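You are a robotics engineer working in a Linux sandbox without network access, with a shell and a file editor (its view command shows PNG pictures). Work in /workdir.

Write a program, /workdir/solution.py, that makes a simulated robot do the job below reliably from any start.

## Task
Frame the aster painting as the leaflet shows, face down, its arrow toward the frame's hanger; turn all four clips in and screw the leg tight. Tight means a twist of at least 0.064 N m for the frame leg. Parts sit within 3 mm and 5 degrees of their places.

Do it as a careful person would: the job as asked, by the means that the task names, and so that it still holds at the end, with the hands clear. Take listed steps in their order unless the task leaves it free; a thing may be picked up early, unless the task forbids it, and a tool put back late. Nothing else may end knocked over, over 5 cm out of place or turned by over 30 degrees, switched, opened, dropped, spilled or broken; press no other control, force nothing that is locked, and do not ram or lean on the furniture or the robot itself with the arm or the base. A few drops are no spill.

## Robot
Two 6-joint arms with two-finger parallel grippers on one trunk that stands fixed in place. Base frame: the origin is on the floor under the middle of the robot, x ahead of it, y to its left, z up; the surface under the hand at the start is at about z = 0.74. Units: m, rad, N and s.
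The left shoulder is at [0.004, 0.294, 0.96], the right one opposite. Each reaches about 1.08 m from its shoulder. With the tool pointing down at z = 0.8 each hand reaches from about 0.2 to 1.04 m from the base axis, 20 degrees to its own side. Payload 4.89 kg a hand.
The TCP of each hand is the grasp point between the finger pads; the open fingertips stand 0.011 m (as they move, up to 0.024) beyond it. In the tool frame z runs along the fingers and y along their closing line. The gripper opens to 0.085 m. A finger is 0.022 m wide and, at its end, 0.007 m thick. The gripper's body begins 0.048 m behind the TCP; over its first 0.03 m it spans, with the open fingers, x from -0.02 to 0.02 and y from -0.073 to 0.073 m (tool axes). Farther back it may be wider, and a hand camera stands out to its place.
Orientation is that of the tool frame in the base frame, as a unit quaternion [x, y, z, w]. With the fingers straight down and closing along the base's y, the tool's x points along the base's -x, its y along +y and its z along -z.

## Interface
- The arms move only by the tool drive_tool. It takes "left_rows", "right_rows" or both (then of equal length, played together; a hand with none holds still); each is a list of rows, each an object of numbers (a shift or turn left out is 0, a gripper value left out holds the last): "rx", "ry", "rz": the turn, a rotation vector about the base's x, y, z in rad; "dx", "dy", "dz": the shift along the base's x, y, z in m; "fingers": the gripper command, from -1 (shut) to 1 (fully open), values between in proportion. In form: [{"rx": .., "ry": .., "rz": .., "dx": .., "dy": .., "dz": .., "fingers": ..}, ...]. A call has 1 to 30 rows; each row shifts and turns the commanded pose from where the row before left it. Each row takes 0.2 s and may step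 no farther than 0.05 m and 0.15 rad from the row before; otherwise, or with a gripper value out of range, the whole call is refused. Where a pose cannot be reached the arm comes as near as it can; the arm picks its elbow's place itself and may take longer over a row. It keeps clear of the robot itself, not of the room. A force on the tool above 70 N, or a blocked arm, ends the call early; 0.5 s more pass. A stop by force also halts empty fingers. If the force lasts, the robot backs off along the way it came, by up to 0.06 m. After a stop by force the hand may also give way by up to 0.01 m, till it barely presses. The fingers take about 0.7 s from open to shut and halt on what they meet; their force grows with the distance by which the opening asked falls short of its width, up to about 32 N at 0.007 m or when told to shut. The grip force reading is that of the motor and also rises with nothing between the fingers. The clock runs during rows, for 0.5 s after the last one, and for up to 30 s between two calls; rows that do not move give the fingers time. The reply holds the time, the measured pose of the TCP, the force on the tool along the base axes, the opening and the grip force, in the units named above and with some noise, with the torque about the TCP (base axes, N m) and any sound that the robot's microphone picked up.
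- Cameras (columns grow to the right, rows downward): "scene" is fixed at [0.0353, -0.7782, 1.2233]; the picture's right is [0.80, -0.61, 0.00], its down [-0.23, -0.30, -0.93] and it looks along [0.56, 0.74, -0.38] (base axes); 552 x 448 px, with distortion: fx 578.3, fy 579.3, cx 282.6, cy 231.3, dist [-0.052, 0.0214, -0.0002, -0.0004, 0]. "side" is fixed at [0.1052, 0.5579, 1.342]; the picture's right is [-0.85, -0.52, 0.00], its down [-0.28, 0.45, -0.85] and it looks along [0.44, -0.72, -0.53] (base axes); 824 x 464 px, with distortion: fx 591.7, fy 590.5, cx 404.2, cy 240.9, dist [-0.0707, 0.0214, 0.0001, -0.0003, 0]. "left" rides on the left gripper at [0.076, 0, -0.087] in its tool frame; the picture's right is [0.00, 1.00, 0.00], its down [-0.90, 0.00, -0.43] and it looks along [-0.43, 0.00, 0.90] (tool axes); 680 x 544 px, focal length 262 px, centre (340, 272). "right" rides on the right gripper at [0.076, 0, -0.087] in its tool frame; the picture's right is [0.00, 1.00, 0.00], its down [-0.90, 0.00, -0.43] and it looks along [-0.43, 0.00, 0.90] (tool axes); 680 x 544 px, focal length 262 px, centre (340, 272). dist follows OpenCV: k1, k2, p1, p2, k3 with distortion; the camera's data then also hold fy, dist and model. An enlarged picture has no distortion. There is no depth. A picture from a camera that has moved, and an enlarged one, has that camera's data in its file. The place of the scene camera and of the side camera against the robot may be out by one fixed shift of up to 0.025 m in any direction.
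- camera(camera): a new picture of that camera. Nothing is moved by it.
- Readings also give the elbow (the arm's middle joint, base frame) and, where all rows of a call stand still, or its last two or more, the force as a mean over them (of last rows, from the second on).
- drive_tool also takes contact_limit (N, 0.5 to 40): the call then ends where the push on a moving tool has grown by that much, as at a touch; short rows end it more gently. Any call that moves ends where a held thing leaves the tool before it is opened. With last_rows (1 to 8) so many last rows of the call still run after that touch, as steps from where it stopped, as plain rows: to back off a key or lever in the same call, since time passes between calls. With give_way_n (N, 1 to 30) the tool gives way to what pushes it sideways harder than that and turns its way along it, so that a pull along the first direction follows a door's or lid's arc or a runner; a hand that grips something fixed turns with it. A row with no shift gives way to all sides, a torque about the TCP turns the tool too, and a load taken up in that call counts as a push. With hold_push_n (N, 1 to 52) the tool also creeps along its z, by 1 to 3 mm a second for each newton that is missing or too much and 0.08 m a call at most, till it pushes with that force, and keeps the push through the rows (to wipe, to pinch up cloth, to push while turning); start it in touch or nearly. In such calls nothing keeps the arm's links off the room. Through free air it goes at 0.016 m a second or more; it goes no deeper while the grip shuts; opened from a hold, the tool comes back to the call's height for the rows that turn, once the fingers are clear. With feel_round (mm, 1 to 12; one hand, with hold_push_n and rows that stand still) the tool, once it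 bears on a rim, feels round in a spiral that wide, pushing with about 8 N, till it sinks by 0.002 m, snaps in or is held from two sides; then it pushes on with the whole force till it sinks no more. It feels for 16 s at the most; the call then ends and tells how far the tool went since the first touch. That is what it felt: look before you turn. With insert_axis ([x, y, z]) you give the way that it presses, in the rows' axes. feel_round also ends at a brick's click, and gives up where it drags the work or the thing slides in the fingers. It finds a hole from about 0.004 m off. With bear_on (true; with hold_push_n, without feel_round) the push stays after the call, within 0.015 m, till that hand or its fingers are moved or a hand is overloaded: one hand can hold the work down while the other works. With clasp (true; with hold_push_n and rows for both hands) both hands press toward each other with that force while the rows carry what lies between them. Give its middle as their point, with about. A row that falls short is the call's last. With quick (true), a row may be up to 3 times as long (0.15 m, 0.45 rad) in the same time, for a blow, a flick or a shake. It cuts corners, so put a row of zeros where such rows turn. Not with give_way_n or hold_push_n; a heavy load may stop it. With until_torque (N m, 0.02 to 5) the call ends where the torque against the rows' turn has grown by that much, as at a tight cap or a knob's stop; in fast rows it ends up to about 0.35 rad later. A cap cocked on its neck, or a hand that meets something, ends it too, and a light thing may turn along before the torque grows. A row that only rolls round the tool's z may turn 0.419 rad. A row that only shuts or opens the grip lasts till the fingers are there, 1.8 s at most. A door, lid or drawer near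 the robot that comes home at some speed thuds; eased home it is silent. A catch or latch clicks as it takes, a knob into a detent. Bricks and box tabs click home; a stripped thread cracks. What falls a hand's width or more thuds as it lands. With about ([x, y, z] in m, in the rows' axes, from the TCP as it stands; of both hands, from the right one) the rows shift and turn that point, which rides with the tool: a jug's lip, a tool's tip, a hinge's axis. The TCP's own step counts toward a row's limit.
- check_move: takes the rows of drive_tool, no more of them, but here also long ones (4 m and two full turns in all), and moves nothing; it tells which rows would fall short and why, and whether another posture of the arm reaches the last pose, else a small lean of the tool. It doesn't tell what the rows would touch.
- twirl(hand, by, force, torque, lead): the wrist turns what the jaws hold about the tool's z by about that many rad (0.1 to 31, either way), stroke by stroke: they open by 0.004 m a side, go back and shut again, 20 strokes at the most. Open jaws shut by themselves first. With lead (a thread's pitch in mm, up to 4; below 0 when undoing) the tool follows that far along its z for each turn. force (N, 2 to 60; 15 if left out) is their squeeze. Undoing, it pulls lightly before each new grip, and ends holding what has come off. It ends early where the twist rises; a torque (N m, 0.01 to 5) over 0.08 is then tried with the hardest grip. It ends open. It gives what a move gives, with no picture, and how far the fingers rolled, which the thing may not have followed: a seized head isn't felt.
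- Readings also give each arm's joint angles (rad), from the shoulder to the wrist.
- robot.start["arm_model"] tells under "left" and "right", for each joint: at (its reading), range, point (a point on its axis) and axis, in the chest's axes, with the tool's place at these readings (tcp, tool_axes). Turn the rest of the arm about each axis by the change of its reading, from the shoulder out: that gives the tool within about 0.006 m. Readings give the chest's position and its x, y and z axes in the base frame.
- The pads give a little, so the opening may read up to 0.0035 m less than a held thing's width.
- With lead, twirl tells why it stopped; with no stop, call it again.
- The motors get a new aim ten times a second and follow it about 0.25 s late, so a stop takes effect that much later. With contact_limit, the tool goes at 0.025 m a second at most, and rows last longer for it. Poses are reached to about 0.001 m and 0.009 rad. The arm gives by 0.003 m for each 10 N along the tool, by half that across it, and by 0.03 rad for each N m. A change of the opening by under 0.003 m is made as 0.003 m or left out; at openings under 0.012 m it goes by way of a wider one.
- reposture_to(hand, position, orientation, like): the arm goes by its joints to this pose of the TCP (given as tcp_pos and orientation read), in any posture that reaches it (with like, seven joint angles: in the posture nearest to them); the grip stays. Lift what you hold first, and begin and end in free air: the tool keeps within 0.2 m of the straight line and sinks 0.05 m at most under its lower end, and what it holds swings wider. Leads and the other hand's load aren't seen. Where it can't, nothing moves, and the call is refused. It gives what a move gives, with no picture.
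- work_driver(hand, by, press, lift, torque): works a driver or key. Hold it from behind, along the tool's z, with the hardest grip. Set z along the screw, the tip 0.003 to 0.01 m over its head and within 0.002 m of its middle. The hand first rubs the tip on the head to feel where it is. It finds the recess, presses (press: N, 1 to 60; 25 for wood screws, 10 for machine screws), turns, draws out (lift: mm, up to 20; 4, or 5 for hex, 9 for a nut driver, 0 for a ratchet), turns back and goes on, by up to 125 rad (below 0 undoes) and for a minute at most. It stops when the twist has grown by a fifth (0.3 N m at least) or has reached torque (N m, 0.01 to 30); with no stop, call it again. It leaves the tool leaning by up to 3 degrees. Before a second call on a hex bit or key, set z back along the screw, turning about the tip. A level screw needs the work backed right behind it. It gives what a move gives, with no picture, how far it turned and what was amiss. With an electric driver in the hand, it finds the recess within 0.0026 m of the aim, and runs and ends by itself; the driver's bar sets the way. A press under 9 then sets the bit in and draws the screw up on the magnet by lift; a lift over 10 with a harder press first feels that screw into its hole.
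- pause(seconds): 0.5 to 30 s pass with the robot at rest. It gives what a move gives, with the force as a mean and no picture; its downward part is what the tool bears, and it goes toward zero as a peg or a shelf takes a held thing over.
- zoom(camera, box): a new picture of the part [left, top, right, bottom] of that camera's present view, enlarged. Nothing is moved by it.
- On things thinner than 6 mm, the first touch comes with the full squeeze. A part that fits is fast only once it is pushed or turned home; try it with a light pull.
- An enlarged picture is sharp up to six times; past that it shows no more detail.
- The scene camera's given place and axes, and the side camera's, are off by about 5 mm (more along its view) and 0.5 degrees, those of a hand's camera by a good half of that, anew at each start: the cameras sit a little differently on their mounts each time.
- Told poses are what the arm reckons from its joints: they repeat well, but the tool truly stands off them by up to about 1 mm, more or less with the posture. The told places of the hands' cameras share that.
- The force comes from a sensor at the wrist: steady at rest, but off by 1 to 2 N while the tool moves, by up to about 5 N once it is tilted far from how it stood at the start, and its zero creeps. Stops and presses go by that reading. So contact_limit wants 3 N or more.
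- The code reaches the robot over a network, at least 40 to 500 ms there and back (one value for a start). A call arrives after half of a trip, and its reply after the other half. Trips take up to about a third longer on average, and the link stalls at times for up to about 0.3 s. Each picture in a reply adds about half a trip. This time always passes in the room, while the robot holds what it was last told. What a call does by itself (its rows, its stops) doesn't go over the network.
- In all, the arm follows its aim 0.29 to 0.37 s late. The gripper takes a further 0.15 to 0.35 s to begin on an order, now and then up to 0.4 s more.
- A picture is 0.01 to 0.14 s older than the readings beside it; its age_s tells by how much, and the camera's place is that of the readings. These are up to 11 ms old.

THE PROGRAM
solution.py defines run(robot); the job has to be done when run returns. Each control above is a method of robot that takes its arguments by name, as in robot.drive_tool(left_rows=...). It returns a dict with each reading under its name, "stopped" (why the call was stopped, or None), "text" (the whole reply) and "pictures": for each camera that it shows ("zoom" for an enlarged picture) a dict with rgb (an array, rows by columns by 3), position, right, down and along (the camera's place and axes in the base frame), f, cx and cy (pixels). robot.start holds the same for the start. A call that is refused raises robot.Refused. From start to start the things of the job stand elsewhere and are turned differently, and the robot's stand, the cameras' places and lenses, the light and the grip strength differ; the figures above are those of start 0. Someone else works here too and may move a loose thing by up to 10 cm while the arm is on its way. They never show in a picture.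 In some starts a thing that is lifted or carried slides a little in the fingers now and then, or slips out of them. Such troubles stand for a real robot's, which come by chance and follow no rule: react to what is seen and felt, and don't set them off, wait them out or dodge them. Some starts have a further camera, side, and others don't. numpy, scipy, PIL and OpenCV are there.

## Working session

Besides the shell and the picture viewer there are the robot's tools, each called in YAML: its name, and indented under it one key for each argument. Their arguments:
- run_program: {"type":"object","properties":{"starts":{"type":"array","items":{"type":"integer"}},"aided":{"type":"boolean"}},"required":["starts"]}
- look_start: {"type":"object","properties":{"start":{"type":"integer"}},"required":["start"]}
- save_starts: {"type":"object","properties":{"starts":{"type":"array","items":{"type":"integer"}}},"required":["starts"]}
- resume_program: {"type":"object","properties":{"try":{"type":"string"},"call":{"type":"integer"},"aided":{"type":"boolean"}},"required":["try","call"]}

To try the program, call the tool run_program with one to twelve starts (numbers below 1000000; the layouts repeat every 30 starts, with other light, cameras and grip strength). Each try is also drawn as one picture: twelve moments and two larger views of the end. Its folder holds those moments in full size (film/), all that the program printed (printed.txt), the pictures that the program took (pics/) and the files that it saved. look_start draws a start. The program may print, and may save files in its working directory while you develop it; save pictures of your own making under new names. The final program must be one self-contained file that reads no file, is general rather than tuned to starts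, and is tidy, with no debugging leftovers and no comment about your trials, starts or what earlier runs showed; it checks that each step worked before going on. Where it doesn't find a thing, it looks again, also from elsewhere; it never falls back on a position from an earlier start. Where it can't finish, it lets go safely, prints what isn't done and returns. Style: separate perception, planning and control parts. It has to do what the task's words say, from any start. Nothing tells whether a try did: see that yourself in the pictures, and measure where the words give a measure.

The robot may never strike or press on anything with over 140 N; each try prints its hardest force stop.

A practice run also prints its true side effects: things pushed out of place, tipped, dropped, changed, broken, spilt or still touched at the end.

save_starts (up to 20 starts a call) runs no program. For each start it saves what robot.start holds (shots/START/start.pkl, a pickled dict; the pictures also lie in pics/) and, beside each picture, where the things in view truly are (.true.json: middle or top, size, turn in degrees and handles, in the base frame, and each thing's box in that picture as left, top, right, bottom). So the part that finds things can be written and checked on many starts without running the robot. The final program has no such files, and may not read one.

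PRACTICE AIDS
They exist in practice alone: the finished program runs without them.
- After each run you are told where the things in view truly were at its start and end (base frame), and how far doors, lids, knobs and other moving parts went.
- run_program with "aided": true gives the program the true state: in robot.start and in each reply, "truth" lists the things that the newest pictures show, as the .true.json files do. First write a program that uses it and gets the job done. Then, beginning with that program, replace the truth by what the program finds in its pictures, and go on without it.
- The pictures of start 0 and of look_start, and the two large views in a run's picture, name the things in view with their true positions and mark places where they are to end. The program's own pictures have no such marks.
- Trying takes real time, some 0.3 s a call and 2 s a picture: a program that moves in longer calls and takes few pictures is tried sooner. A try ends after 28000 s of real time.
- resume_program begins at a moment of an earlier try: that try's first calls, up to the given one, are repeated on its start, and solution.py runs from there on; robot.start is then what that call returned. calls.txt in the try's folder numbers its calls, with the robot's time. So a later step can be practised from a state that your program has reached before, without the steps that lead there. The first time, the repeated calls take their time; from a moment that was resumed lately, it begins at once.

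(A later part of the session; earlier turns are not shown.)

```bash
cd /workdir && cat src/10_perception.py
```

```text
# ---------------------------------------------------------------------------
# Perception
# ---------------------------------------------------------------------------

class View:
    """A hand camera's picture, with the tool's pose and opening at that time.

    `mount` is the camera's error on its mount, as a nudge of the tool's pose.
    """

    def __init__(self, picture, tool, opening, mount):
        self.rgb = cv2.GaussianBlur(picture["rgb"].astype(np.float32), (0, 0), 0.6)
        self.focal, self.centre = picture["f"], np.array([picture["cx"], picture["cy"]])
        self.tool, self.opening = tool, opening
        self.told = Pose(np.asarray(picture["position"], float),
                         np.column_stack([picture[k] for k in ("right", "down", "along")]))
        self.camera = self.told.nudged(mount)

    def remounted(self, mount):
        self.camera = self.told.nudged(mount)
        return self

    def project(self, points, camera=None):
        seen = (camera or self.camera).local(points)
        return self.centre + self.focal * seen[..., :2] / np.maximum(seen[..., 2:], 1e-3)

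    def rays(self, pixels):
        flat = (np.asarray(pixels, float) - self.centre) / self.focal
        return np.concatenate([flat, np.ones_like(flat[..., :1])], -1) @ self.camera.axes.T

    def behind_hand(self, points):
        """Which points the gripper itself may hide."""
        eye, far = self.tool.local(self.camera.origin), self.tool.local(points)
        hidden = np.zeros(far.shape[:-1], bool)
        for face in (0.014, 0.0, -0.014):
            share = (face - eye[0]) / np.minimum(far[..., 0] - eye[0], -1e-6)
            side = np.abs(eye[1] + share * (far[..., 1] - eye[1])) - self.opening / 2
            back = fingertip(self.opening) + 0.005 - (eye[2] + share * (far[..., 2] - eye[2]))
            finger = (back > 0) & (side > -0.005) & (side < 0.014 + np.maximum(back - 0.02, 0) * 1.5)
            hidden |= (share < 1) & (finger | (back > 0.048))
        return hidden

    def colours_at(self, pixels):
        """Colours at these pixels, NaN outside the picture."""
        spots = np.moveaxis(pixels[..., ::-1] - 0.5, -1, 0)
        return np.stack([ndimage.map_coordinates(self.rgb[..., k], spots, order=1, cval=np.nan)
                         for k in range(3)], -1)

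    def colours(self, points):
        """Colours at these points, NaN where they are out of sight."""
        colours = self.colours_at(self.project(points))
        colours[self.behind_hand(points)] = np.nan
        return colours


def woodiness(colours):
    red, _, blue = np.moveaxis(colours, -1, 0)
    return (red - blue) / (red + blue + 20)


def is_wood(colours):
    return woodiness(colours) > 0.22


def is_green(colours):
    red, green, blue = np.moveaxis(colours, -1, 0)
    return (2 * green - red - blue) / (2 * green + red + blue + 20) > 0.035


def is_red(colours):
    red, green, blue = np.moveaxis(colours, -1, 0)
    return (red - green > 0.25 * (red + green)) & (green - blue < 0.3 * (red - green))


def is_violet(colours):
    _, green, blue = np.moveaxis(colours, -1, 0)
    return blue > 1.05 * green + 3


def is_odd(colours):
    """Which colours differ in hue from the most common one."""
    hue = colours / (colours.sum(-1, keepdims=True) + 20)
    return np.abs(hue - np.nanmedian(hue.reshape(-1, 3), 0)).sum(-1) > 0.09


def is_seen(colours):
    return np.isfinite(colours[..., 0])


def share(test, colours):
    """The share of the seen colours that pass the test."""
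    return test(colours).sum() / max(is_seen(colours).sum(), 1)


def grid(pose, size, step):
    """Points on a rectangle in the pose's x-y plane; rows run along x."""
    x, y = (np.arange(-n, n + 1) * step for n in np.round(np.array(size) / 2 / step))
    return pose.at(np.stack(np.broadcast_arrays(x[:, None], y[None, :], 0.0), -1))


def vote(views, points, test):
    """For each point: in how many views it passes the test, and in how many it is seen."""
    samples = [view.colours(points) for view in views]
    return sum(test(c).astype(int) for c in samples), sum(is_seen(c).astype(int) for c in samples)


def stencil(outer, inner, yaw, step):
    """An averaging kernel over a turned rectangle, less an inner one."""
    span = np.hypot(*outer)
    cells = np.abs(grid(Pose.level([0, 0, 0], -yaw), (span, span), step)[..., :2])
    kernel = np.all(cells <= np.array(outer) / 2, -1) & ~np.all(cells < np.array(inner) / 2, -1)
    return kernel.astype(np.float32) / kernel.sum()


def average(image, kernel):
    return cv2.filter2D(image.astype(np.float32), -1, kernel, borderType=cv2.BORDER_CONSTANT)


def rectangle(size):
    """The four sides of a rectangle, anticlockwise, as pairs of points."""
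    corners = np.array([[1, -1, 0], [1, 1, 0], [-1, 1, 0], [-1, -1, 0]]) * np.append(size, 0) / 2
    return np.stack([corners, np.roll(corners, -1, 0)], 1)


def trace_edges(view, sides, outward, reach, contrast, floor):
    """The strongest edge within reach of each stretch of these sides.

    Returns the side's number and the edge's pixel for each stretch that has one,
    and for each side how many of its stretches are in sight.
    """
    shares = np.linspace(0.06, 0.94, 20)[:, None, None] + np.linspace(-0.02, 0.02, 5)[None, :, None]
    numbers, marks, in_sight = [], [], []
    for number, ((start, end), out) in enumerate(zip(sides, outward)):
        points = start + shares * (end - start)
        pixels = view.project(points)
        along = unit(view.project(end) - view.project(start))
        across = np.array([along[1], -along[0]])
        across *= np.sign((view.project(start + 0.001 * out) - view.project(start)) @ across) or 1
        span = reach * view.focal / view.camera.local((start + end) / 2)[2] + 2
        offsets = np.arange(-span, span + 0.25, 0.5)
        profile = view.colours_at(pixels[:, :, None] + offsets[:, None] * across).mean(1)
        strength = contrast(profile[:, :-4], profile[:, 4:])
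        usable = np.isfinite(strength).all(1) & ~view.behind_hand(points).any(1)
        in_sight.append(usable.sum())
        for pixel, row in zip(pixels[usable, 2], strength[usable]):
            peak = row.argmax()
            if 0 < peak < len(row) - 1 and row[peak] > floor:
                before, top, after = row[peak - 1:peak + 2]
                fine = 0.5 * (before - after) / min(before - 2 * top + after, -1e-9)
                numbers.append(number)
                marks.append(pixel + (offsets[peak + 2] + 0.5 * fine) * across)
    return np.array(numbers, int), np.reshape(marks, (-1, 2)), np.array(in_sight)


def fit_outline(views, outline, spread, reaches, contrast, floor):
    """Fit numbers, all 0 at first, so that an outline lies on the pictures' edges.

    outline(numbers, view) gives the sides, their outward directions and the camera;
    `spread` is how far each number is likely to be off. Returns the numbers and, for
    each side, the share of it that lies on an edge (NaN if it is out of sight).
    """
    def misses(numbers, traces):
        parts = []
        for view, (which, marks, _) in zip(views, traces):
            sides, _, camera = outline(numbers, view)
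            ends = view.project(sides, camera)[which]
            along, offset = unit(ends[:, 1] - ends[:, 0]), marks - ends[:, 0]
            scale = camera.local(sides.mean(1))[which, 2] / view.focal
            parts.append((along[:, 0] * offset[:, 1] - along[:, 1] * offset[:, 0]) * scale)
        return np.concatenate(parts)

    def softened(numbers, traces, noise):
        error = misses(numbers, traces) / noise
        return np.concatenate([np.sign(error) * np.sqrt(np.log1p(error ** 2)), numbers / spread])

    spread = np.asarray(spread, float)
    numbers = np.zeros(len(spread))
    for reach in reaches:
        traces = []
        for view in views:
            sides, outward, camera = outline(numbers, view)
            as_seen = view.camera.carrying(camera.relative(Pose(np.zeros(3), np.eye(3))))
            traces.append(trace_edges(view, as_seen.at(sides), outward, reach, contrast, floor))
        numbers = least_squares(softened, numbers, x_scale=spread, args=(traces, reach / 4),
                                max_nfev=25).x
    in_sight = sum(trace[2] for trace in traces)
    hits = np.concatenate([trace[0] for trace in traces])[np.abs(misses(numbers, traces)) < 0.0012]
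    return numbers, np.bincount(hits, minlength=len(in_sight)) / np.where(in_sight > 4, in_sight, np.nan)


def borne_out(support, least):
    """Whether a rectangle's sides that are in sight fix its pose and all lie on edges."""
    seen = np.isfinite(support)
    return seen[0::2].any() and seen[1::2].any() and support[seen].min() > least


def wood_ends(inner, outer):
    step = inner - outer
    return (step[..., 0] - step[..., 1]) / (inner + outer)[..., :2].mean((1, 2))[:, None]


def colour_changes(inner, outer):
    return np.abs(inner - outer).mean(-1) / (inner + outer).mean((1, 2))[:, None]


def slid(pose, numbers):
    """A pose after a shift along its x and y and a turn about its z."""
    return pose.nudged([numbers[0], numbers[1], 0, 0, 0, numbers[2]])


def outline_of(pose, size):
    sides = rectangle(size)
    return pose.at(sides), unit(sides.mean(1)) @ pose.axes.T


def fit_wooden_top(views, guess, size, reaches=(0.008, 0.003, 0.0015)):
    """The pose of a level wooden rectangle near the guess, or None if it isn't there."""
    def outline(numbers, view):
        return *outline_of(slid(guess, numbers), size), view.camera

    numbers, support = fit_outline(views, outline, (0.01, 0.01, 0.1), reaches, wood_ends, 0.04)
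    return slid(guess, numbers) if borne_out(support, 0.4) else None


def find_ring(view, plane, size, radius):
    """The middle of the clearest circle of this radius in a patch of a plane, and its contrast."""
    step = radius / 20
    points = grid(plane, np.array(size) + 2.4 * radius, step)
    colours = np.log(view.colours(points) + 10)
    slopes = np.nan_to_num(np.stack(np.gradient(colours, axis=(0, 1))))
    score = np.zeros(points.shape[:2])
    for angle in np.radians(np.arange(0, 360, 10)):
        way = np.array([np.cos(angle), np.sin(angle)])
        across = np.sqrt(np.abs(np.tensordot(way, slopes, 1)).mean(-1))
        score += ndimage.shift(across, -20 * way, order=1) / 36
    best = np.unravel_index(ndimage.gaussian_filter(score, 0.8).argmax(), score.shape)
    return points[best], score[best] / max(np.median(score), 1e-6)


# --- the frame

def spot_frame(views, rim_height):
    """Search the table for a ring of wood with the green board round it."""
    step = 0.003
    points = grid(Pose.level([0.5, 0, rim_height]), (0.7, 1.2), step)
    (wood, seen), (green, _) = vote(views, points, is_wood), vote(views, points, is_green)
    wood, green = wood / np.maximum(seen, 1), green / np.maximum(seen, 1)
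    best, found = 1.2, None
    for yaw in range(-90, 90, 3):
        score = (average(wood, stencil(FRAME_SIZE, REBATE_SIZE, yaw, step))
                 + average(green - wood, stencil(FRAME_SIZE + 0.024, FRAME_SIZE, yaw, step)))
        if score.max() > best:
            best, found = score.max(), Pose.level(points.reshape(-1, 3)[score.argmax()], yaw)
    return found


def spot_board(views, height):
    """The middle of the green board's top, y along its length, or None."""
    points = grid(Pose.level([0.5, 0, height]), (0.8, 1.4), 0.004)
    green, seen = vote(views, points, is_green)
    labels, count = ndimage.label(ndimage.binary_opening(green > seen / 3, iterations=2))
    if count == 0:
        return None
    largest = labels == np.bincount(labels[labels > 0]).argmax()
    middle, size, angle = cv2.minAreaRect(points[largest][:, :2].astype(np.float32))
    return Pose.level([*middle, height], wrap(angle + (90 if size[0] > size[1] else 0), 180))


def calibrate(views, frame, height_known):
    """The camera's error on its mount and the frame's pose, from views all round it."""
    def placed(numbers):
        return slid(frame, numbers).shifted(numbers[3] * Z)

    def outline(numbers, view):
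        return *outline_of(placed(numbers), FRAME_SIZE), view.told.nudged(numbers[4:])

    spread = (0.01, 0.01, 0.1, 1e-5 if height_known else 0.02) + (0.004,) * 3 + (0.008,) * 3
    numbers, support = fit_outline(views, outline, spread, (0.012, 0.004, 0.0015, 0.001),
                                   wood_ends, 0.04)
    return (numbers[4:], placed(numbers)) if borne_out(support, 0.8) else None


def facing_from_hanger(view, frame):
    """The frame's pose with its x away from the hanger, or None if no hanger shows."""
    bare = [share(is_wood, view.colours(grid(frame.shifted(side * 0.065 * frame.x),
                                             (0.004, 0.036), 0.001))) for side in (-1, 1)]
    if abs(bare[0] - bare[1]) < 0.4:
        return None
    return frame if bare[0] < bare[1] else frame.turned(turn(Z, 180))


@dataclass(frozen=True, eq=False)
class Clip:
    """A turn clip in the frame's axes: its screw, and the way that it points."""
    screw: np.ndarray
    pointing: float

    @property
    def inward(self):
        across = np.argmax(np.abs(self.screw[:2]) - REBATE_SIZE / 2)
        return heading(-sign(self.screw[across]) * np.eye(3)[across])

    @property
    def to_go(self):
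        return wrap(self.inward - self.pointing)


def find_clips(view, frame):
    """The turn clips in sight: dark bars with a bright screw head at one end, on the rim."""
    step = 0.0004
    points = grid(frame.shifted(0.0015 * Z), FRAME_SIZE, step)
    spots = frame.local(points)[..., :2]
    colours = view.colours(points)
    red, _, blue = np.moveaxis(colours, -1, 0)
    on_rim = ((np.abs(spots) - REBATE_SIZE / 2).max(-1) > 0.003) & np.isfinite(red)
    if on_rim.sum() < 1000:
        return []
    wood = np.median(red[on_rim])
    red, blue = np.nan_to_num(red / wood, nan=1.0), np.nan_to_num(blue / wood)
    radii = np.linalg.norm(grid(Pose.level([0, 0, 0]), (0.01, 0.01), step), axis=-1)
    head, plate = radii < SCREW_RADIUS - 0.0004, np.abs(radii - SCREW_RADIUS - 0.001) < 0.0005
    headness = (average(blue, head / head.sum()) - average(red, plate / plate.sum())) * on_rim
    metal = np.clip((0.3 - red + blue) / 0.15, 0, 1) * (red < 0.75) * ~is_green(colours)
    clips = []
    while headness.max() > 0.05 and len(clips) < 4:
        screw = spots.reshape(-1, 2)[headness.argmax()]
        distance = np.linalg.norm(spots - screw, axis=-1)
        headness[distance < 0.03] = 0
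        near = (distance > 0.009) & (distance < 0.019)
        ways, weights = unit(spots[near] - screw), metal[near]
        way = max(ways[::10], key=lambda way: weights[ways @ way > 0.96].sum())
        for _ in range(3):
            way = unit((weights * (ways @ way > 0.9)) @ ways + 1e-9 * way)
        if weights[ways @ way > 0.98].mean() > 0.5:
            clips.append(Clip(np.append(screw, 0), heading(way)))
    return clips


def find_boss(view, frame):
    """The middle of the boss's top on a backboard that lies in the frame, or None."""
    top = frame.shifted((sum(THICKNESS.values()) - REBATE_DEPTH + BOSS_HEIGHT) * Z)
    middle, contrast = find_ring(view, top, (0.07, 0.03), BOSS_RADIUS)
    return middle if contrast > 1.6 else None


# --- the sheets and their stands

def find_stands(views, board):
    """The tops of the holders and of the leg's block: what hides the board in every view."""
    step = 0.0015
    points = grid(board, (0.6, 1.0), step)
    green = vote(views, points, is_green)[0] > 0
    wood = vote(views, points, is_wood)[0] > 0
    covered = ndimage.binary_closing(ndimage.binary_fill_holes(green) & ~green & wood, np.ones((5, 5)))
    labels, count = ndimage.label(ndimage.binary_opening(covered, np.ones((6, 6))))
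    holders, blocks = [], []
    for label in range(1, count + 1):
        middle, size, angle = cv2.minAreaRect(points[labels == label][:, :2].astype(np.float32))
        yaw = wrap(angle + (90 if size[0] > size[1] else 0), 180)
        top = [*middle, board.origin[2] + STAND_HEIGHT]
        if np.all(np.abs(np.sort(size) - HOLDER_SIZE) < [0.010, 0.020]):
            holders.append(Pose.level(top, yaw))
        elif np.all(np.abs(size - BLOCK_SIZE) < 0.009):
            blocks.append(Pose.level(top, wrap(yaw, 90)))
    return holders, blocks


def fit_standing(view, holder):
    """The sheet in a holder, x up and z toward the camera, or None if none stands there."""
    foot = holder.origin - STAND_HEIGHT * Z
    toward = holder.x * sign(holder.local(view.camera.origin)[0])
    upright = Pose(foot + SHEET_SIZE[0] / 2 * Z, axes_from(Z, toward))

    def placed(numbers):
        return upright.shifted(numbers[0] * upright.y).turned(
            turn(upright.y, np.degrees(numbers[1])), foot)

    def outline(numbers, view):
        sides, outward = outline_of(placed(numbers), SHEET_SIZE)
        return sides[[0, 1, 3]], outward[[0, 1, 3]], view.camera

    fits = [fit_outline([view], lambda numbers, view: outline(numbers + [shift, 0], view),
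                        (0.01, 0.03), (0.006, 0.003, 0.002), colour_changes, 0.015) + (shift,)
            for shift in (0.0, -0.01, 0.01, -0.02, 0.02)]
    numbers, support, shift = max(fits, key=lambda fit: np.nansum(fit[1]))
    return placed(numbers + [shift, 0]) if np.nansum(support) > 1.3 else None


def read_face(view, face):
    """What sheet this face (z toward the camera) belongs to, and the sheet's own pose.

    The pose is None for the backboard's blank side, which tells nothing of the boss.
    """
    points = grid(face, SHEET_SIZE - 0.014, 0.001)
    colours = view.colours(points)
    x, y = np.moveaxis(face.local(points)[..., :2], -1, 0)
    ends, window = np.abs(y) > 0.061, (np.abs(x) < 0.028) & (np.abs(y) > 0.036) & (np.abs(y) < 0.05)

    def posed(x_sign, z_sign):
        return Pose(face.origin, axes_from(sign(x_sign) * face.x, z_sign * face.z))

    if share(is_wood, colours[ends | window]) > 0.6:
        odd = ndimage.binary_closing(is_odd(colours), iterations=2)
        labels, _ = ndimage.label(ndimage.binary_opening(odd, iterations=2))
        for label, box in enumerate(ndimage.find_objects(labels), 1):
            blob = labels == label
            if blob.sum() > 60 and np.abs(y[box]).max() < 0.02:
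                return "backboard", posed(x[blob].mean(), 1)
        return "backboard", None
    if share(is_green, colours[window]) > 0.5:
        return "pane" if share(is_green, colours[ends]) > 0.5 else "mount", face
    red, violet = is_red(colours), is_violet(colours)
    if red.sum() > max(violet.sum(), 200):
        widths = red.sum(1)
        rows = np.flatnonzero(widths)
        head = x[widths > 0.7 * widths.max(), 0].mean() - x[rows, 0].mean()
        return "painting", posed(-head, 1)
    if violet.sum() > 200:
        return "painting", posed(-x[violet].mean(), -1)
    return None, None
```

```bash
cd /workdir && cat dev/wrap.py; ls runs; ls runs/015_start5 | head -20
```

```text
# ======== development wrapper (not part of the final program) ========
import pickle as _pickle, traceback as _tb, inspect as _inspect
np.set_printoptions(precision=4, suppress=True, linewidth=220)
_LOG = open('log.txt', 'w')
_VIEWS = []
_TRUTH = {}
def _log(*a):
    print(*a, file=_LOG); _LOG.flush()
def _fmt(x):
    if isinstance(x, Pose): return 'P(%s x%s z%s)' % ((x.origin*1e3).round(1), x.x.round(3), x.z.round(3))
    if isinstance(x, Clip): return 'Clip(%s,%.0f)' % ((x.screw[:2]*1e3).round(1), x.to_go)
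    if isinstance(x, (list, tuple)): return '[' + ', '.join(_fmt(i) for i in x) + ']'
    if isinstance(x, (float, np.floating)): return '%.4f' % x
    return str(x).replace('\n', '')
def _where():
    return '>'.join(f.function for f in _inspect.stack(0)[::-1] if isinstance(f.frame.f_locals.get('self'), Job) and f.function not in ('work', 'go', 'look_from'))
class _Robot:
    def __init__(s, r): s.r = r; s.start = r.start; s.Refused = r.Refused; s.n = 0; s.last = {}
    def __getattr__(s, name):
        def call(**k):
            s.n += 1
            rep = getattr(s.r, name)(**k)
            side = k.get('hand') or ('left' if 'left_rows' in k else 'right' if 'right_rows' in k else None)
            o = '%d %s %s' % (s.n, _where(), name[:5])
            if side and side+'_tcp_pos' in rep:
                g = lambda key: rep.get(side+'_'+key)
                o += ' %s t%.0f p%s F%s M%s gap %.1f/%.0f q7 %.1f' % (side[0], rep['time_s'], (np.array(g('tcp_pos'))*1e3).round(1), g('contact_force'), g('moment'), g('finger_gap')*1e3, g('grasp_force'), g('joint angles')[-1])
                ex = [l for l in rep['text'].split('\n') if not l.startswith(('left_', 'right_', 'chest', 'time_s', 'left joints', 'right joints'))]
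                if ex: o += ' || ' + ' | '.join(ex)[:260]
            _log(o)
            for t in rep.get('truth', []):
                v = {q: t[q] for q in ('centre', 'yaw', 'tilt', 'now') if q in t}
                if s.last.get(t['name']) != v and name == 'camera':
                    s.last[t['name']] = v; _log('      T', t['name'], *v.values())
                _TRUTH[t['name']] = t
            return rep
        return call
def _trace(name):
    f = globals()[name]
    def g(*a, **k):
        r = f(*a, **k); _log('    =', name, _fmt(r)); return r
    globals()[name] = g
for _n in TRACED if 'TRACED' in globals() else ('spot_frame', 'spot_board', 'calibrate', 'fit_wooden_top', 'find_clips', 'find_boss', 'find_stands', 'fit_standing', 'read_face', 'find_lying', 'find_leg'):
    if _n in globals(): _trace(_n)
_look = Hand.look
def _look2(self):
    v = _look(self)
    _VIEWS.append(dict(n=self.robot.n, where=_where(), name=self.name, tool=(v.tool.origin, v.tool.axes), opening=v.opening, mount=self.mount, told=(v.told.origin, v.told.axes), truth=dict(_TRUTH)))
    return v
Hand.look = _look2
_hu = Hand.height_under
def _hu2(self, *a):
    r = _hu(self, *a); _log('    = height', _fmt(r)); return r
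Hand.height_under = _hu2
_run = run
def run(robot):
    try:
        (dev_run if 'dev_run' in globals() else _run)(_Robot(robot))
    except Exception:
        _log(_tb.format_exc()); print(_tb.format_exc()[-700:])
    _pickle.dump(_VIEWS, open('views.pkl', 'wb'))
002_start1
004_start1
005_start1
006_start1
007_start1
008_start1
009_start1
010_start1
011_start10
011_start11
011_start12
011_start13
011_start2
011_start3
011_start4
011_start5
011_start6
011_start7
011_start8
011_start9
012_start0
012_start16
012_start18
012_start20
012_start22
012_start23
012_start41
012_start58
013_start1
014_start1
014_start18
014_start20
014_start5
015_start5
015_start8
calls.txt
film
film.png
log.txt
pics
printed.txt
solution.py
views.pkl
```

```bash
cd /workdir && for s in 5 8; do grep -E "fit_leg" runs/015_start$s/log.txt | cut -c1-420; echo; done
```

```text
212 fit_leg>hand_for>take_turn>park drive l t474 p[ 367.9  364.8 1048.2] F[0.0, 0.1, 0.5] M[0.0, -0.03, -0.05] gap 85.1/0 q7 -0.3
213 fit_leg drive r t479 p[503.9  19.7 877.3] F[-0.5, -0.1, 0.1] M[0.02, -0.1, 0.05] gap 85.1/0 q7 0.6
214 fit_leg camer
215 fit_leg>view_frame>see_frame><lambda> drive r t484 p[401.8  64.8 897.3] F[-0.4, 0.6, 0.4] M[-0.07, -0.1, 0.03] gap 85.1/0 q7 -0.8
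216 fit_leg>view_frame>see_frame camer
217 fit_leg>measure_stand drive r t488 p[337.6 -53.6 934. ] F[-0.4, 0.4, -0.3] M[-0.04, -0.06, -0.02] gap 85.1/0 q7 0.6
218 fit_leg>measure_stand camer
219 fit_leg>measure_stand drive r t490 p[336.4 -54.2 933. ] F[-0.1, 0.3, -0.5] M[-0.02, -0.02, 0.0] gap 85.1/0 q7 0.6
220 fit_leg>measure_stand camer
221 fit_leg drive r t493 p[260.7 -53.8 853.8] F[-0.8, 0.4, -0.2] M[-0.04, -0.13, 0.04] gap 35.7/0 q7 0.7
222 fit_leg drive r t496 p[261.1 -53.7 817.2] F[-0.4, 0.2, 0.0] M[-0.03, -0.07, 0.01] gap 35.7/0 q7 0.7
223 fit_leg drive r t498 p[261.1 -53.9 817.2] F[-0.3, -0.8, -0.2] M[-0.08, -0.05, 0.02] gap 14.7/22 q7 0.7
224 fit_leg drive r t499 p[260.5 -54.  832.2] F[-0.8, 0.5, -1.3] M[-0.08, -0.12, 0.0] gap 14.7/22 q7 0.7
225 fit_leg>see_frame>over>carry drive r t502 p[428.   18.2 871.7] F[-0.7, 0.6, -1.0] M[-0.09, -0.14, 0.01] gap 14.7/22 q7 0.6
226 fit_leg>see_frame camer
227 fit_leg drive r t504 p[427.7  18.3 843.5] F[-0.2, 0.1, -1.1] M[0.0, -0.05, 0.02] gap 14.7/22 q7 0.6
228 fit_leg drive r t507 p[427.8  17.3 830.7] F[-0.5, 0.2, 0.6] M[-0.03, -0.11, 0.02] gap 14.7/22 q7 0.6 || stopped in row 12 (right hand): the force on the tool changed by as much as was asked; the commanded pose now lies on the row's line, as far along as the tool got
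229 fit_leg drive r t508 p[427.7  17.4 830.3] F[-1.0, 0.9, -0.2] M[-0.07, -0.16, 0.01] gap 14.7/21 q7 0.6 || stopped in row 4 (right hand): the force on the tool changed by as much as was asked; the commanded pose now lies on the row's line, as far along as the tool got
230 fit_leg drive r t520 p[428.7  16.4 828.5] F[-0.1, 0.1, 0.6] M[-0.08, -0.19, 0.0] gap 14.7/21 q7 0.6 || the right tool went since the first touch: [0.0006, -0.001, 0.0004] | stopped in row 5 (right hand): it sank and bears again, or is held from two sides; the commanded pose is now the measured one
231 fit_leg twirl r t572 p[427.7  17.  828. ] F[0.3, 0.2, -0.8] M[-0.02, 0.03, 0.02] gap 22.8/0 q7 0.6 || fingers rolled: 12.566 | strokes: 6
232 fit_leg twirl r t609 p[428.2  17.4 828.6] F[-0.9, 0.3, -0.4] M[-0.03, -0.16, 0.0] gap 22.8/0 q7 -0.1 || fingers rolled: 6.144 | strokes: 5 | stopped: the twist at the wrist rose to the torque asked for
233 fit_leg drive r t611 p[428.2  17.4 828.6] F[-0.9, 0.0, -0.2] M[0.01, -0.17, 0.0] gap 40.0/0 q7 -0.1
234 fit_leg drive r t612 p[427.9  17.3 888.9] F[0.1, 0.7, -1.0] M[-0.09, 0.0, -0.01] gap 40.0/0 q7 -0.1

207 fit_leg>hand_for>take_turn>park drive l t433 p[ 472.7  362.5 1048.6] F[0.1, 0.2, -0.2] M[-0.04, 0.02, 0.01] gap 85.1/0 q7 -0.2
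208 fit_leg drive r t437 p[602.7  11.8 877.2] F[0.5, -0.1, -1.2] M[0.02, 0.08, 0.0] gap 85.1/0 q7 0.5
209 fit_leg camer
210 fit_leg>view_frame>see_frame><lambda> drive r t441 p[500.9  55.3 897.5] F[0.5, -0.7, -0.4] M[0.12, 0.08, 0.0] gap 85.1/0 q7 -1.0
211 fit_leg>view_frame>see_frame camer
212 fit_leg>measure_stand drive r t445 p[435.7 -55.  933.3] F[1.0, 0.5, -1.3] M[-0.07, 0.15, -0.01] gap 85.1/0 q7 0.5
213 fit_leg>measure_stand camer
214 fit_leg>measure_stand drive r t446 p[436.4 -55.3 933.1] F[0.9, -0.2, -0.7] M[0.04, 0.15, -0.01] gap 85.1/0 q7 0.5
215 fit_leg>measure_stand camer
216 fit_leg drive r t450 p[360.1 -55.8 853.7] F[0.2, -0.3, -0.2] M[0.05, 0.06, 0.0] gap 35.6/0 q7 0.6
217 fit_leg drive r t452 p[360.4 -55.7 818. ] F[0.1, -0.2, -0.4] M[0.04, 0.04, -0.01] gap 35.6/0 q7 0.6
218 fit_leg drive r t454 p[360.4 -55.7 818.1] F[0.1, 0.0, -0.5] M[0.02, 0.04, -0.01] gap 14.8/20 q7 0.6
219 fit_leg drive r t455 p[360.7 -55.5 833.4] F[0.3, -0.8, -1.3] M[0.11, 0.04, -0.03] gap 14.8/20 q7 0.6
220 fit_leg>see_frame>over>carry drive r t458 p[526.5  11.3 872. ] F[0.5, -0.9, -0.1] M[0.12, 0.08, -0.01] gap 14.8/19 q7 0.5
221 fit_leg>see_frame camer
222 fit_leg drive r t459 p[527.3  11.2 844.1] F[0.5, 0.0, -0.2] M[0.01, 0.09, -0.01] gap 14.8/20 q7 0.5
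223 fit_leg drive r t462 p[527.6  11.3 829.7] F[0.8, 0.1, 0.2] M[-0.01, 0.07, -0.01] gap 14.8/19 q7 0.5 || stopped in row 13 (right hand): the force on the tool changed by as much as was asked; the commanded pose now lies on the row's line, as far along as the tool got
224 fit_leg drive r t464 p[527.7  11.3 829.7] F[0.5, 0.4, 0.0] M[-0.04, 0.08, -0.01] gap 14.8/19 q7 0.5 || stopped in row 3 (right hand): the force on the tool changed by as much as was asked; the commanded pose now lies on the row's line, as far along as the tool got
225 fit_leg drive r t470 p[525.4   5.9 829.3] F[0.2, 0.2, -0.2] M[-0.04, 0.15, -0.02] gap 14.8/20 q7 0.5 || the right tool went since the first touch: [-0.0023, -0.0053, 0.0001] | stopped in row 5 (right hand): it sank and bears again, or is held from two sides; the commanded pose is now the measured one
226 fit_leg twirl r t521 p[525.9   6.6 829.2] F[0.1, -0.1, -0.9] M[0.02, 0.02, 0.0] gap 22.9/0 q7 0.5 || fingers rolled: 12.566 | strokes: 6
227 fit_leg twirl r t558 p[525.7   6.4 830.1] F[-0.3, -0.5, -1.4] M[0.08, -0.03, -0.01] gap 22.9/0 q7 -0.3 || fingers rolled: 6.161 | strokes: 5 | stopped: the twist at the wrist rose to the torque asked for
228 fit_leg drive r t559 p[525.7   6.4 830.1] F[-0.2, -0.5, -1.3] M[0.09, 0.0, 0.0] gap 40.0/0 q7 -0.3
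229 fit_leg drive r t560 p[525.8   6.7 890.3] F[0.4, -0.6, -1.5] M[0.11, 0.07, 0.0] gap 40.0/0 q7 -0.3
```

View /workdir/runs/015_start8/film.png

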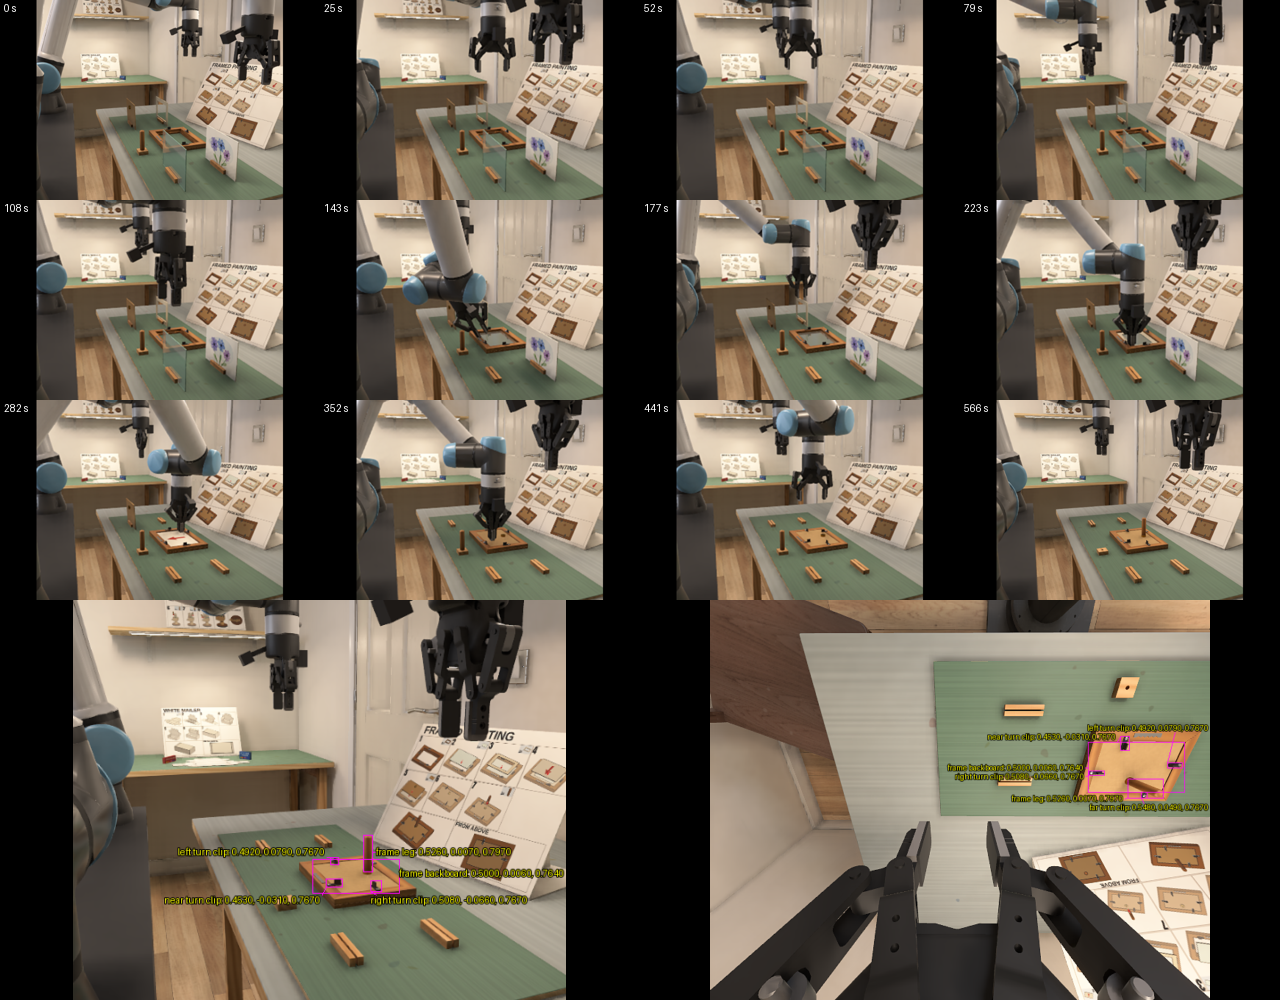

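```bash
cd /workdir && cat runs/015_start8/printed.txt; cat dev/lib.py dev/d.py; grep -E "^      T" runs/015_start8/log.txt | tail -12 | cut -c1-200
```

```text
The painting is framed, the clips are turned in and the leg is tight.
import glob
src=''.join(open(f).read() for f in sorted(glob.glob('/workdir/src/[0-9]*.py')))
exec(compile(src,'sol','exec'))
from d import *
np.set_printoptions(precision=2,suppress=True,linewidth=200)
CAMAX=np.array([[0,1,0],[-0.9032,0,-0.4292],[-0.4292,0,0.9032]]).T
def V(p,mount=np.zeros(6),gap=0.085):
    R=np.column_stack([p['right'],p['down'],p['along']])@CAMAX.T
    tool=Pose(np.array(p['position'])-R@[0.076,0,-0.087],R)
    return View(p,tool,gap,mount)
import json,os
def views(run):
    """views of a dev run, in order; each has .n .where .truth"""
    d=glob.glob(f'/workdir/runs/{run}*')[0] if not os.path.isdir(f'/workdir/runs/{run}') else f'/workdir/runs/{run}'
    meta=pickle.load(open(d+'/views.pkl','rb'))
    fs=sorted(f for f in glob.glob(d+'/pics/*.png') if not os.path.basename(f).startswith('000'))
    fs=fs[len(fs)-len(meta):] if len(fs)>len(meta) else fs
    out=[]
    for m,f in zip(meta,fs):
        out.append(Lazy(m,f))
    return out
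class Lazy:
    def __init__(s,m,f): s.m=m; s.f=f; s.n=m['n']; s.where=m['where']; s.truth=m['truth']; s.name=m['name']
    def __call__(s):
        m=s.m; p=dict(rgb=cv2.imread(s.f)[:,:,::-1],f=262.5,cx=340.,cy=272.,position=m['told'][0],right=m['told'][1][:,0],down=m['told'][1][:,1],along=m['told'][1][:,2])
        j=json.load(open(s.f[:-4]+'.json')); p.update(f=j['f'],cx=j['cx'],cy=j['cy'])
        assert np.allclose(j['position'],p['position'],atol=1e-3),s.f
        v=View(p,Pose(*m['tool']),m['opening'],m['mount']); v.raw=p['rgb']; return v
import pickle,cv2,numpy as np
STARTS=[0,16,18,20,22,23,41,58]
def data(s):
    p,T=pickle.load(open(f'/workdir/runs/012_start{s}/data.pkl','rb'))
    return {x['tag']:x for x in p},T
def mont(out,ims,cols,sc=1.0,labels=None):
    o=[]
    for k,i in enumerate(ims):
        i=np.ascontiguousarray(np.clip(i,0,255).astype(np.uint8))
        if i.ndim==2: i=np.dstack([i]*3)
        if sc!=1: i=cv2.resize(i,None,fx=sc,fy=sc,interpolation=cv2.INTER_AREA)
        if labels: cv2.putText(i,str(labels[k]),(4,14),0,0.45,(255,255,0),1)
        o.append(i)
    H=max(i.shape[0] for i in o);W=max(i.shape[1] for i in o)
    def pad(i):
        z=np.zeros((H,W,3),np.uint8); z[:i.shape[0],:i.shape[1]]=i; return z
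    o=[pad(i) for i in o]
    while len(o)%cols: o.append(np.zeros((H,W,3),np.uint8))
    cv2.imwrite(out,np.vstack([np.hstack(o[i:i+cols]) for i in range(0,len(o),cols)])[:,:,::-1])
      T left turn clip [0.492, 0.083, 0.767] 90.2
      T acrylic pane [0.501, 0.01, 0.755] -89.0 0
      T right turn clip [0.498, -0.073, 0.767] 0.0
      T near turn clip [0.453, -0.028, 0.767] 89.7
      T picture frame [0.5, 0.01, 0.757] -90.0 0
      T far turn clip [0.547, 0.053, 0.767] 90.0
      T window mount [0.501, 0.01, 0.757] -89.0 0
      T right turn clip [0.509, -0.062, 0.767] 89.7
      T near turn clip [0.454, -0.028, 0.767] 89.7
      T picture frame [0.501, 0.01, 0.757] -89.0 0
      T far turn clip [0.548, 0.053, 0.767] 90.0
      T frame leg [0.526, 0.011, 0.842] -90.0 0
```

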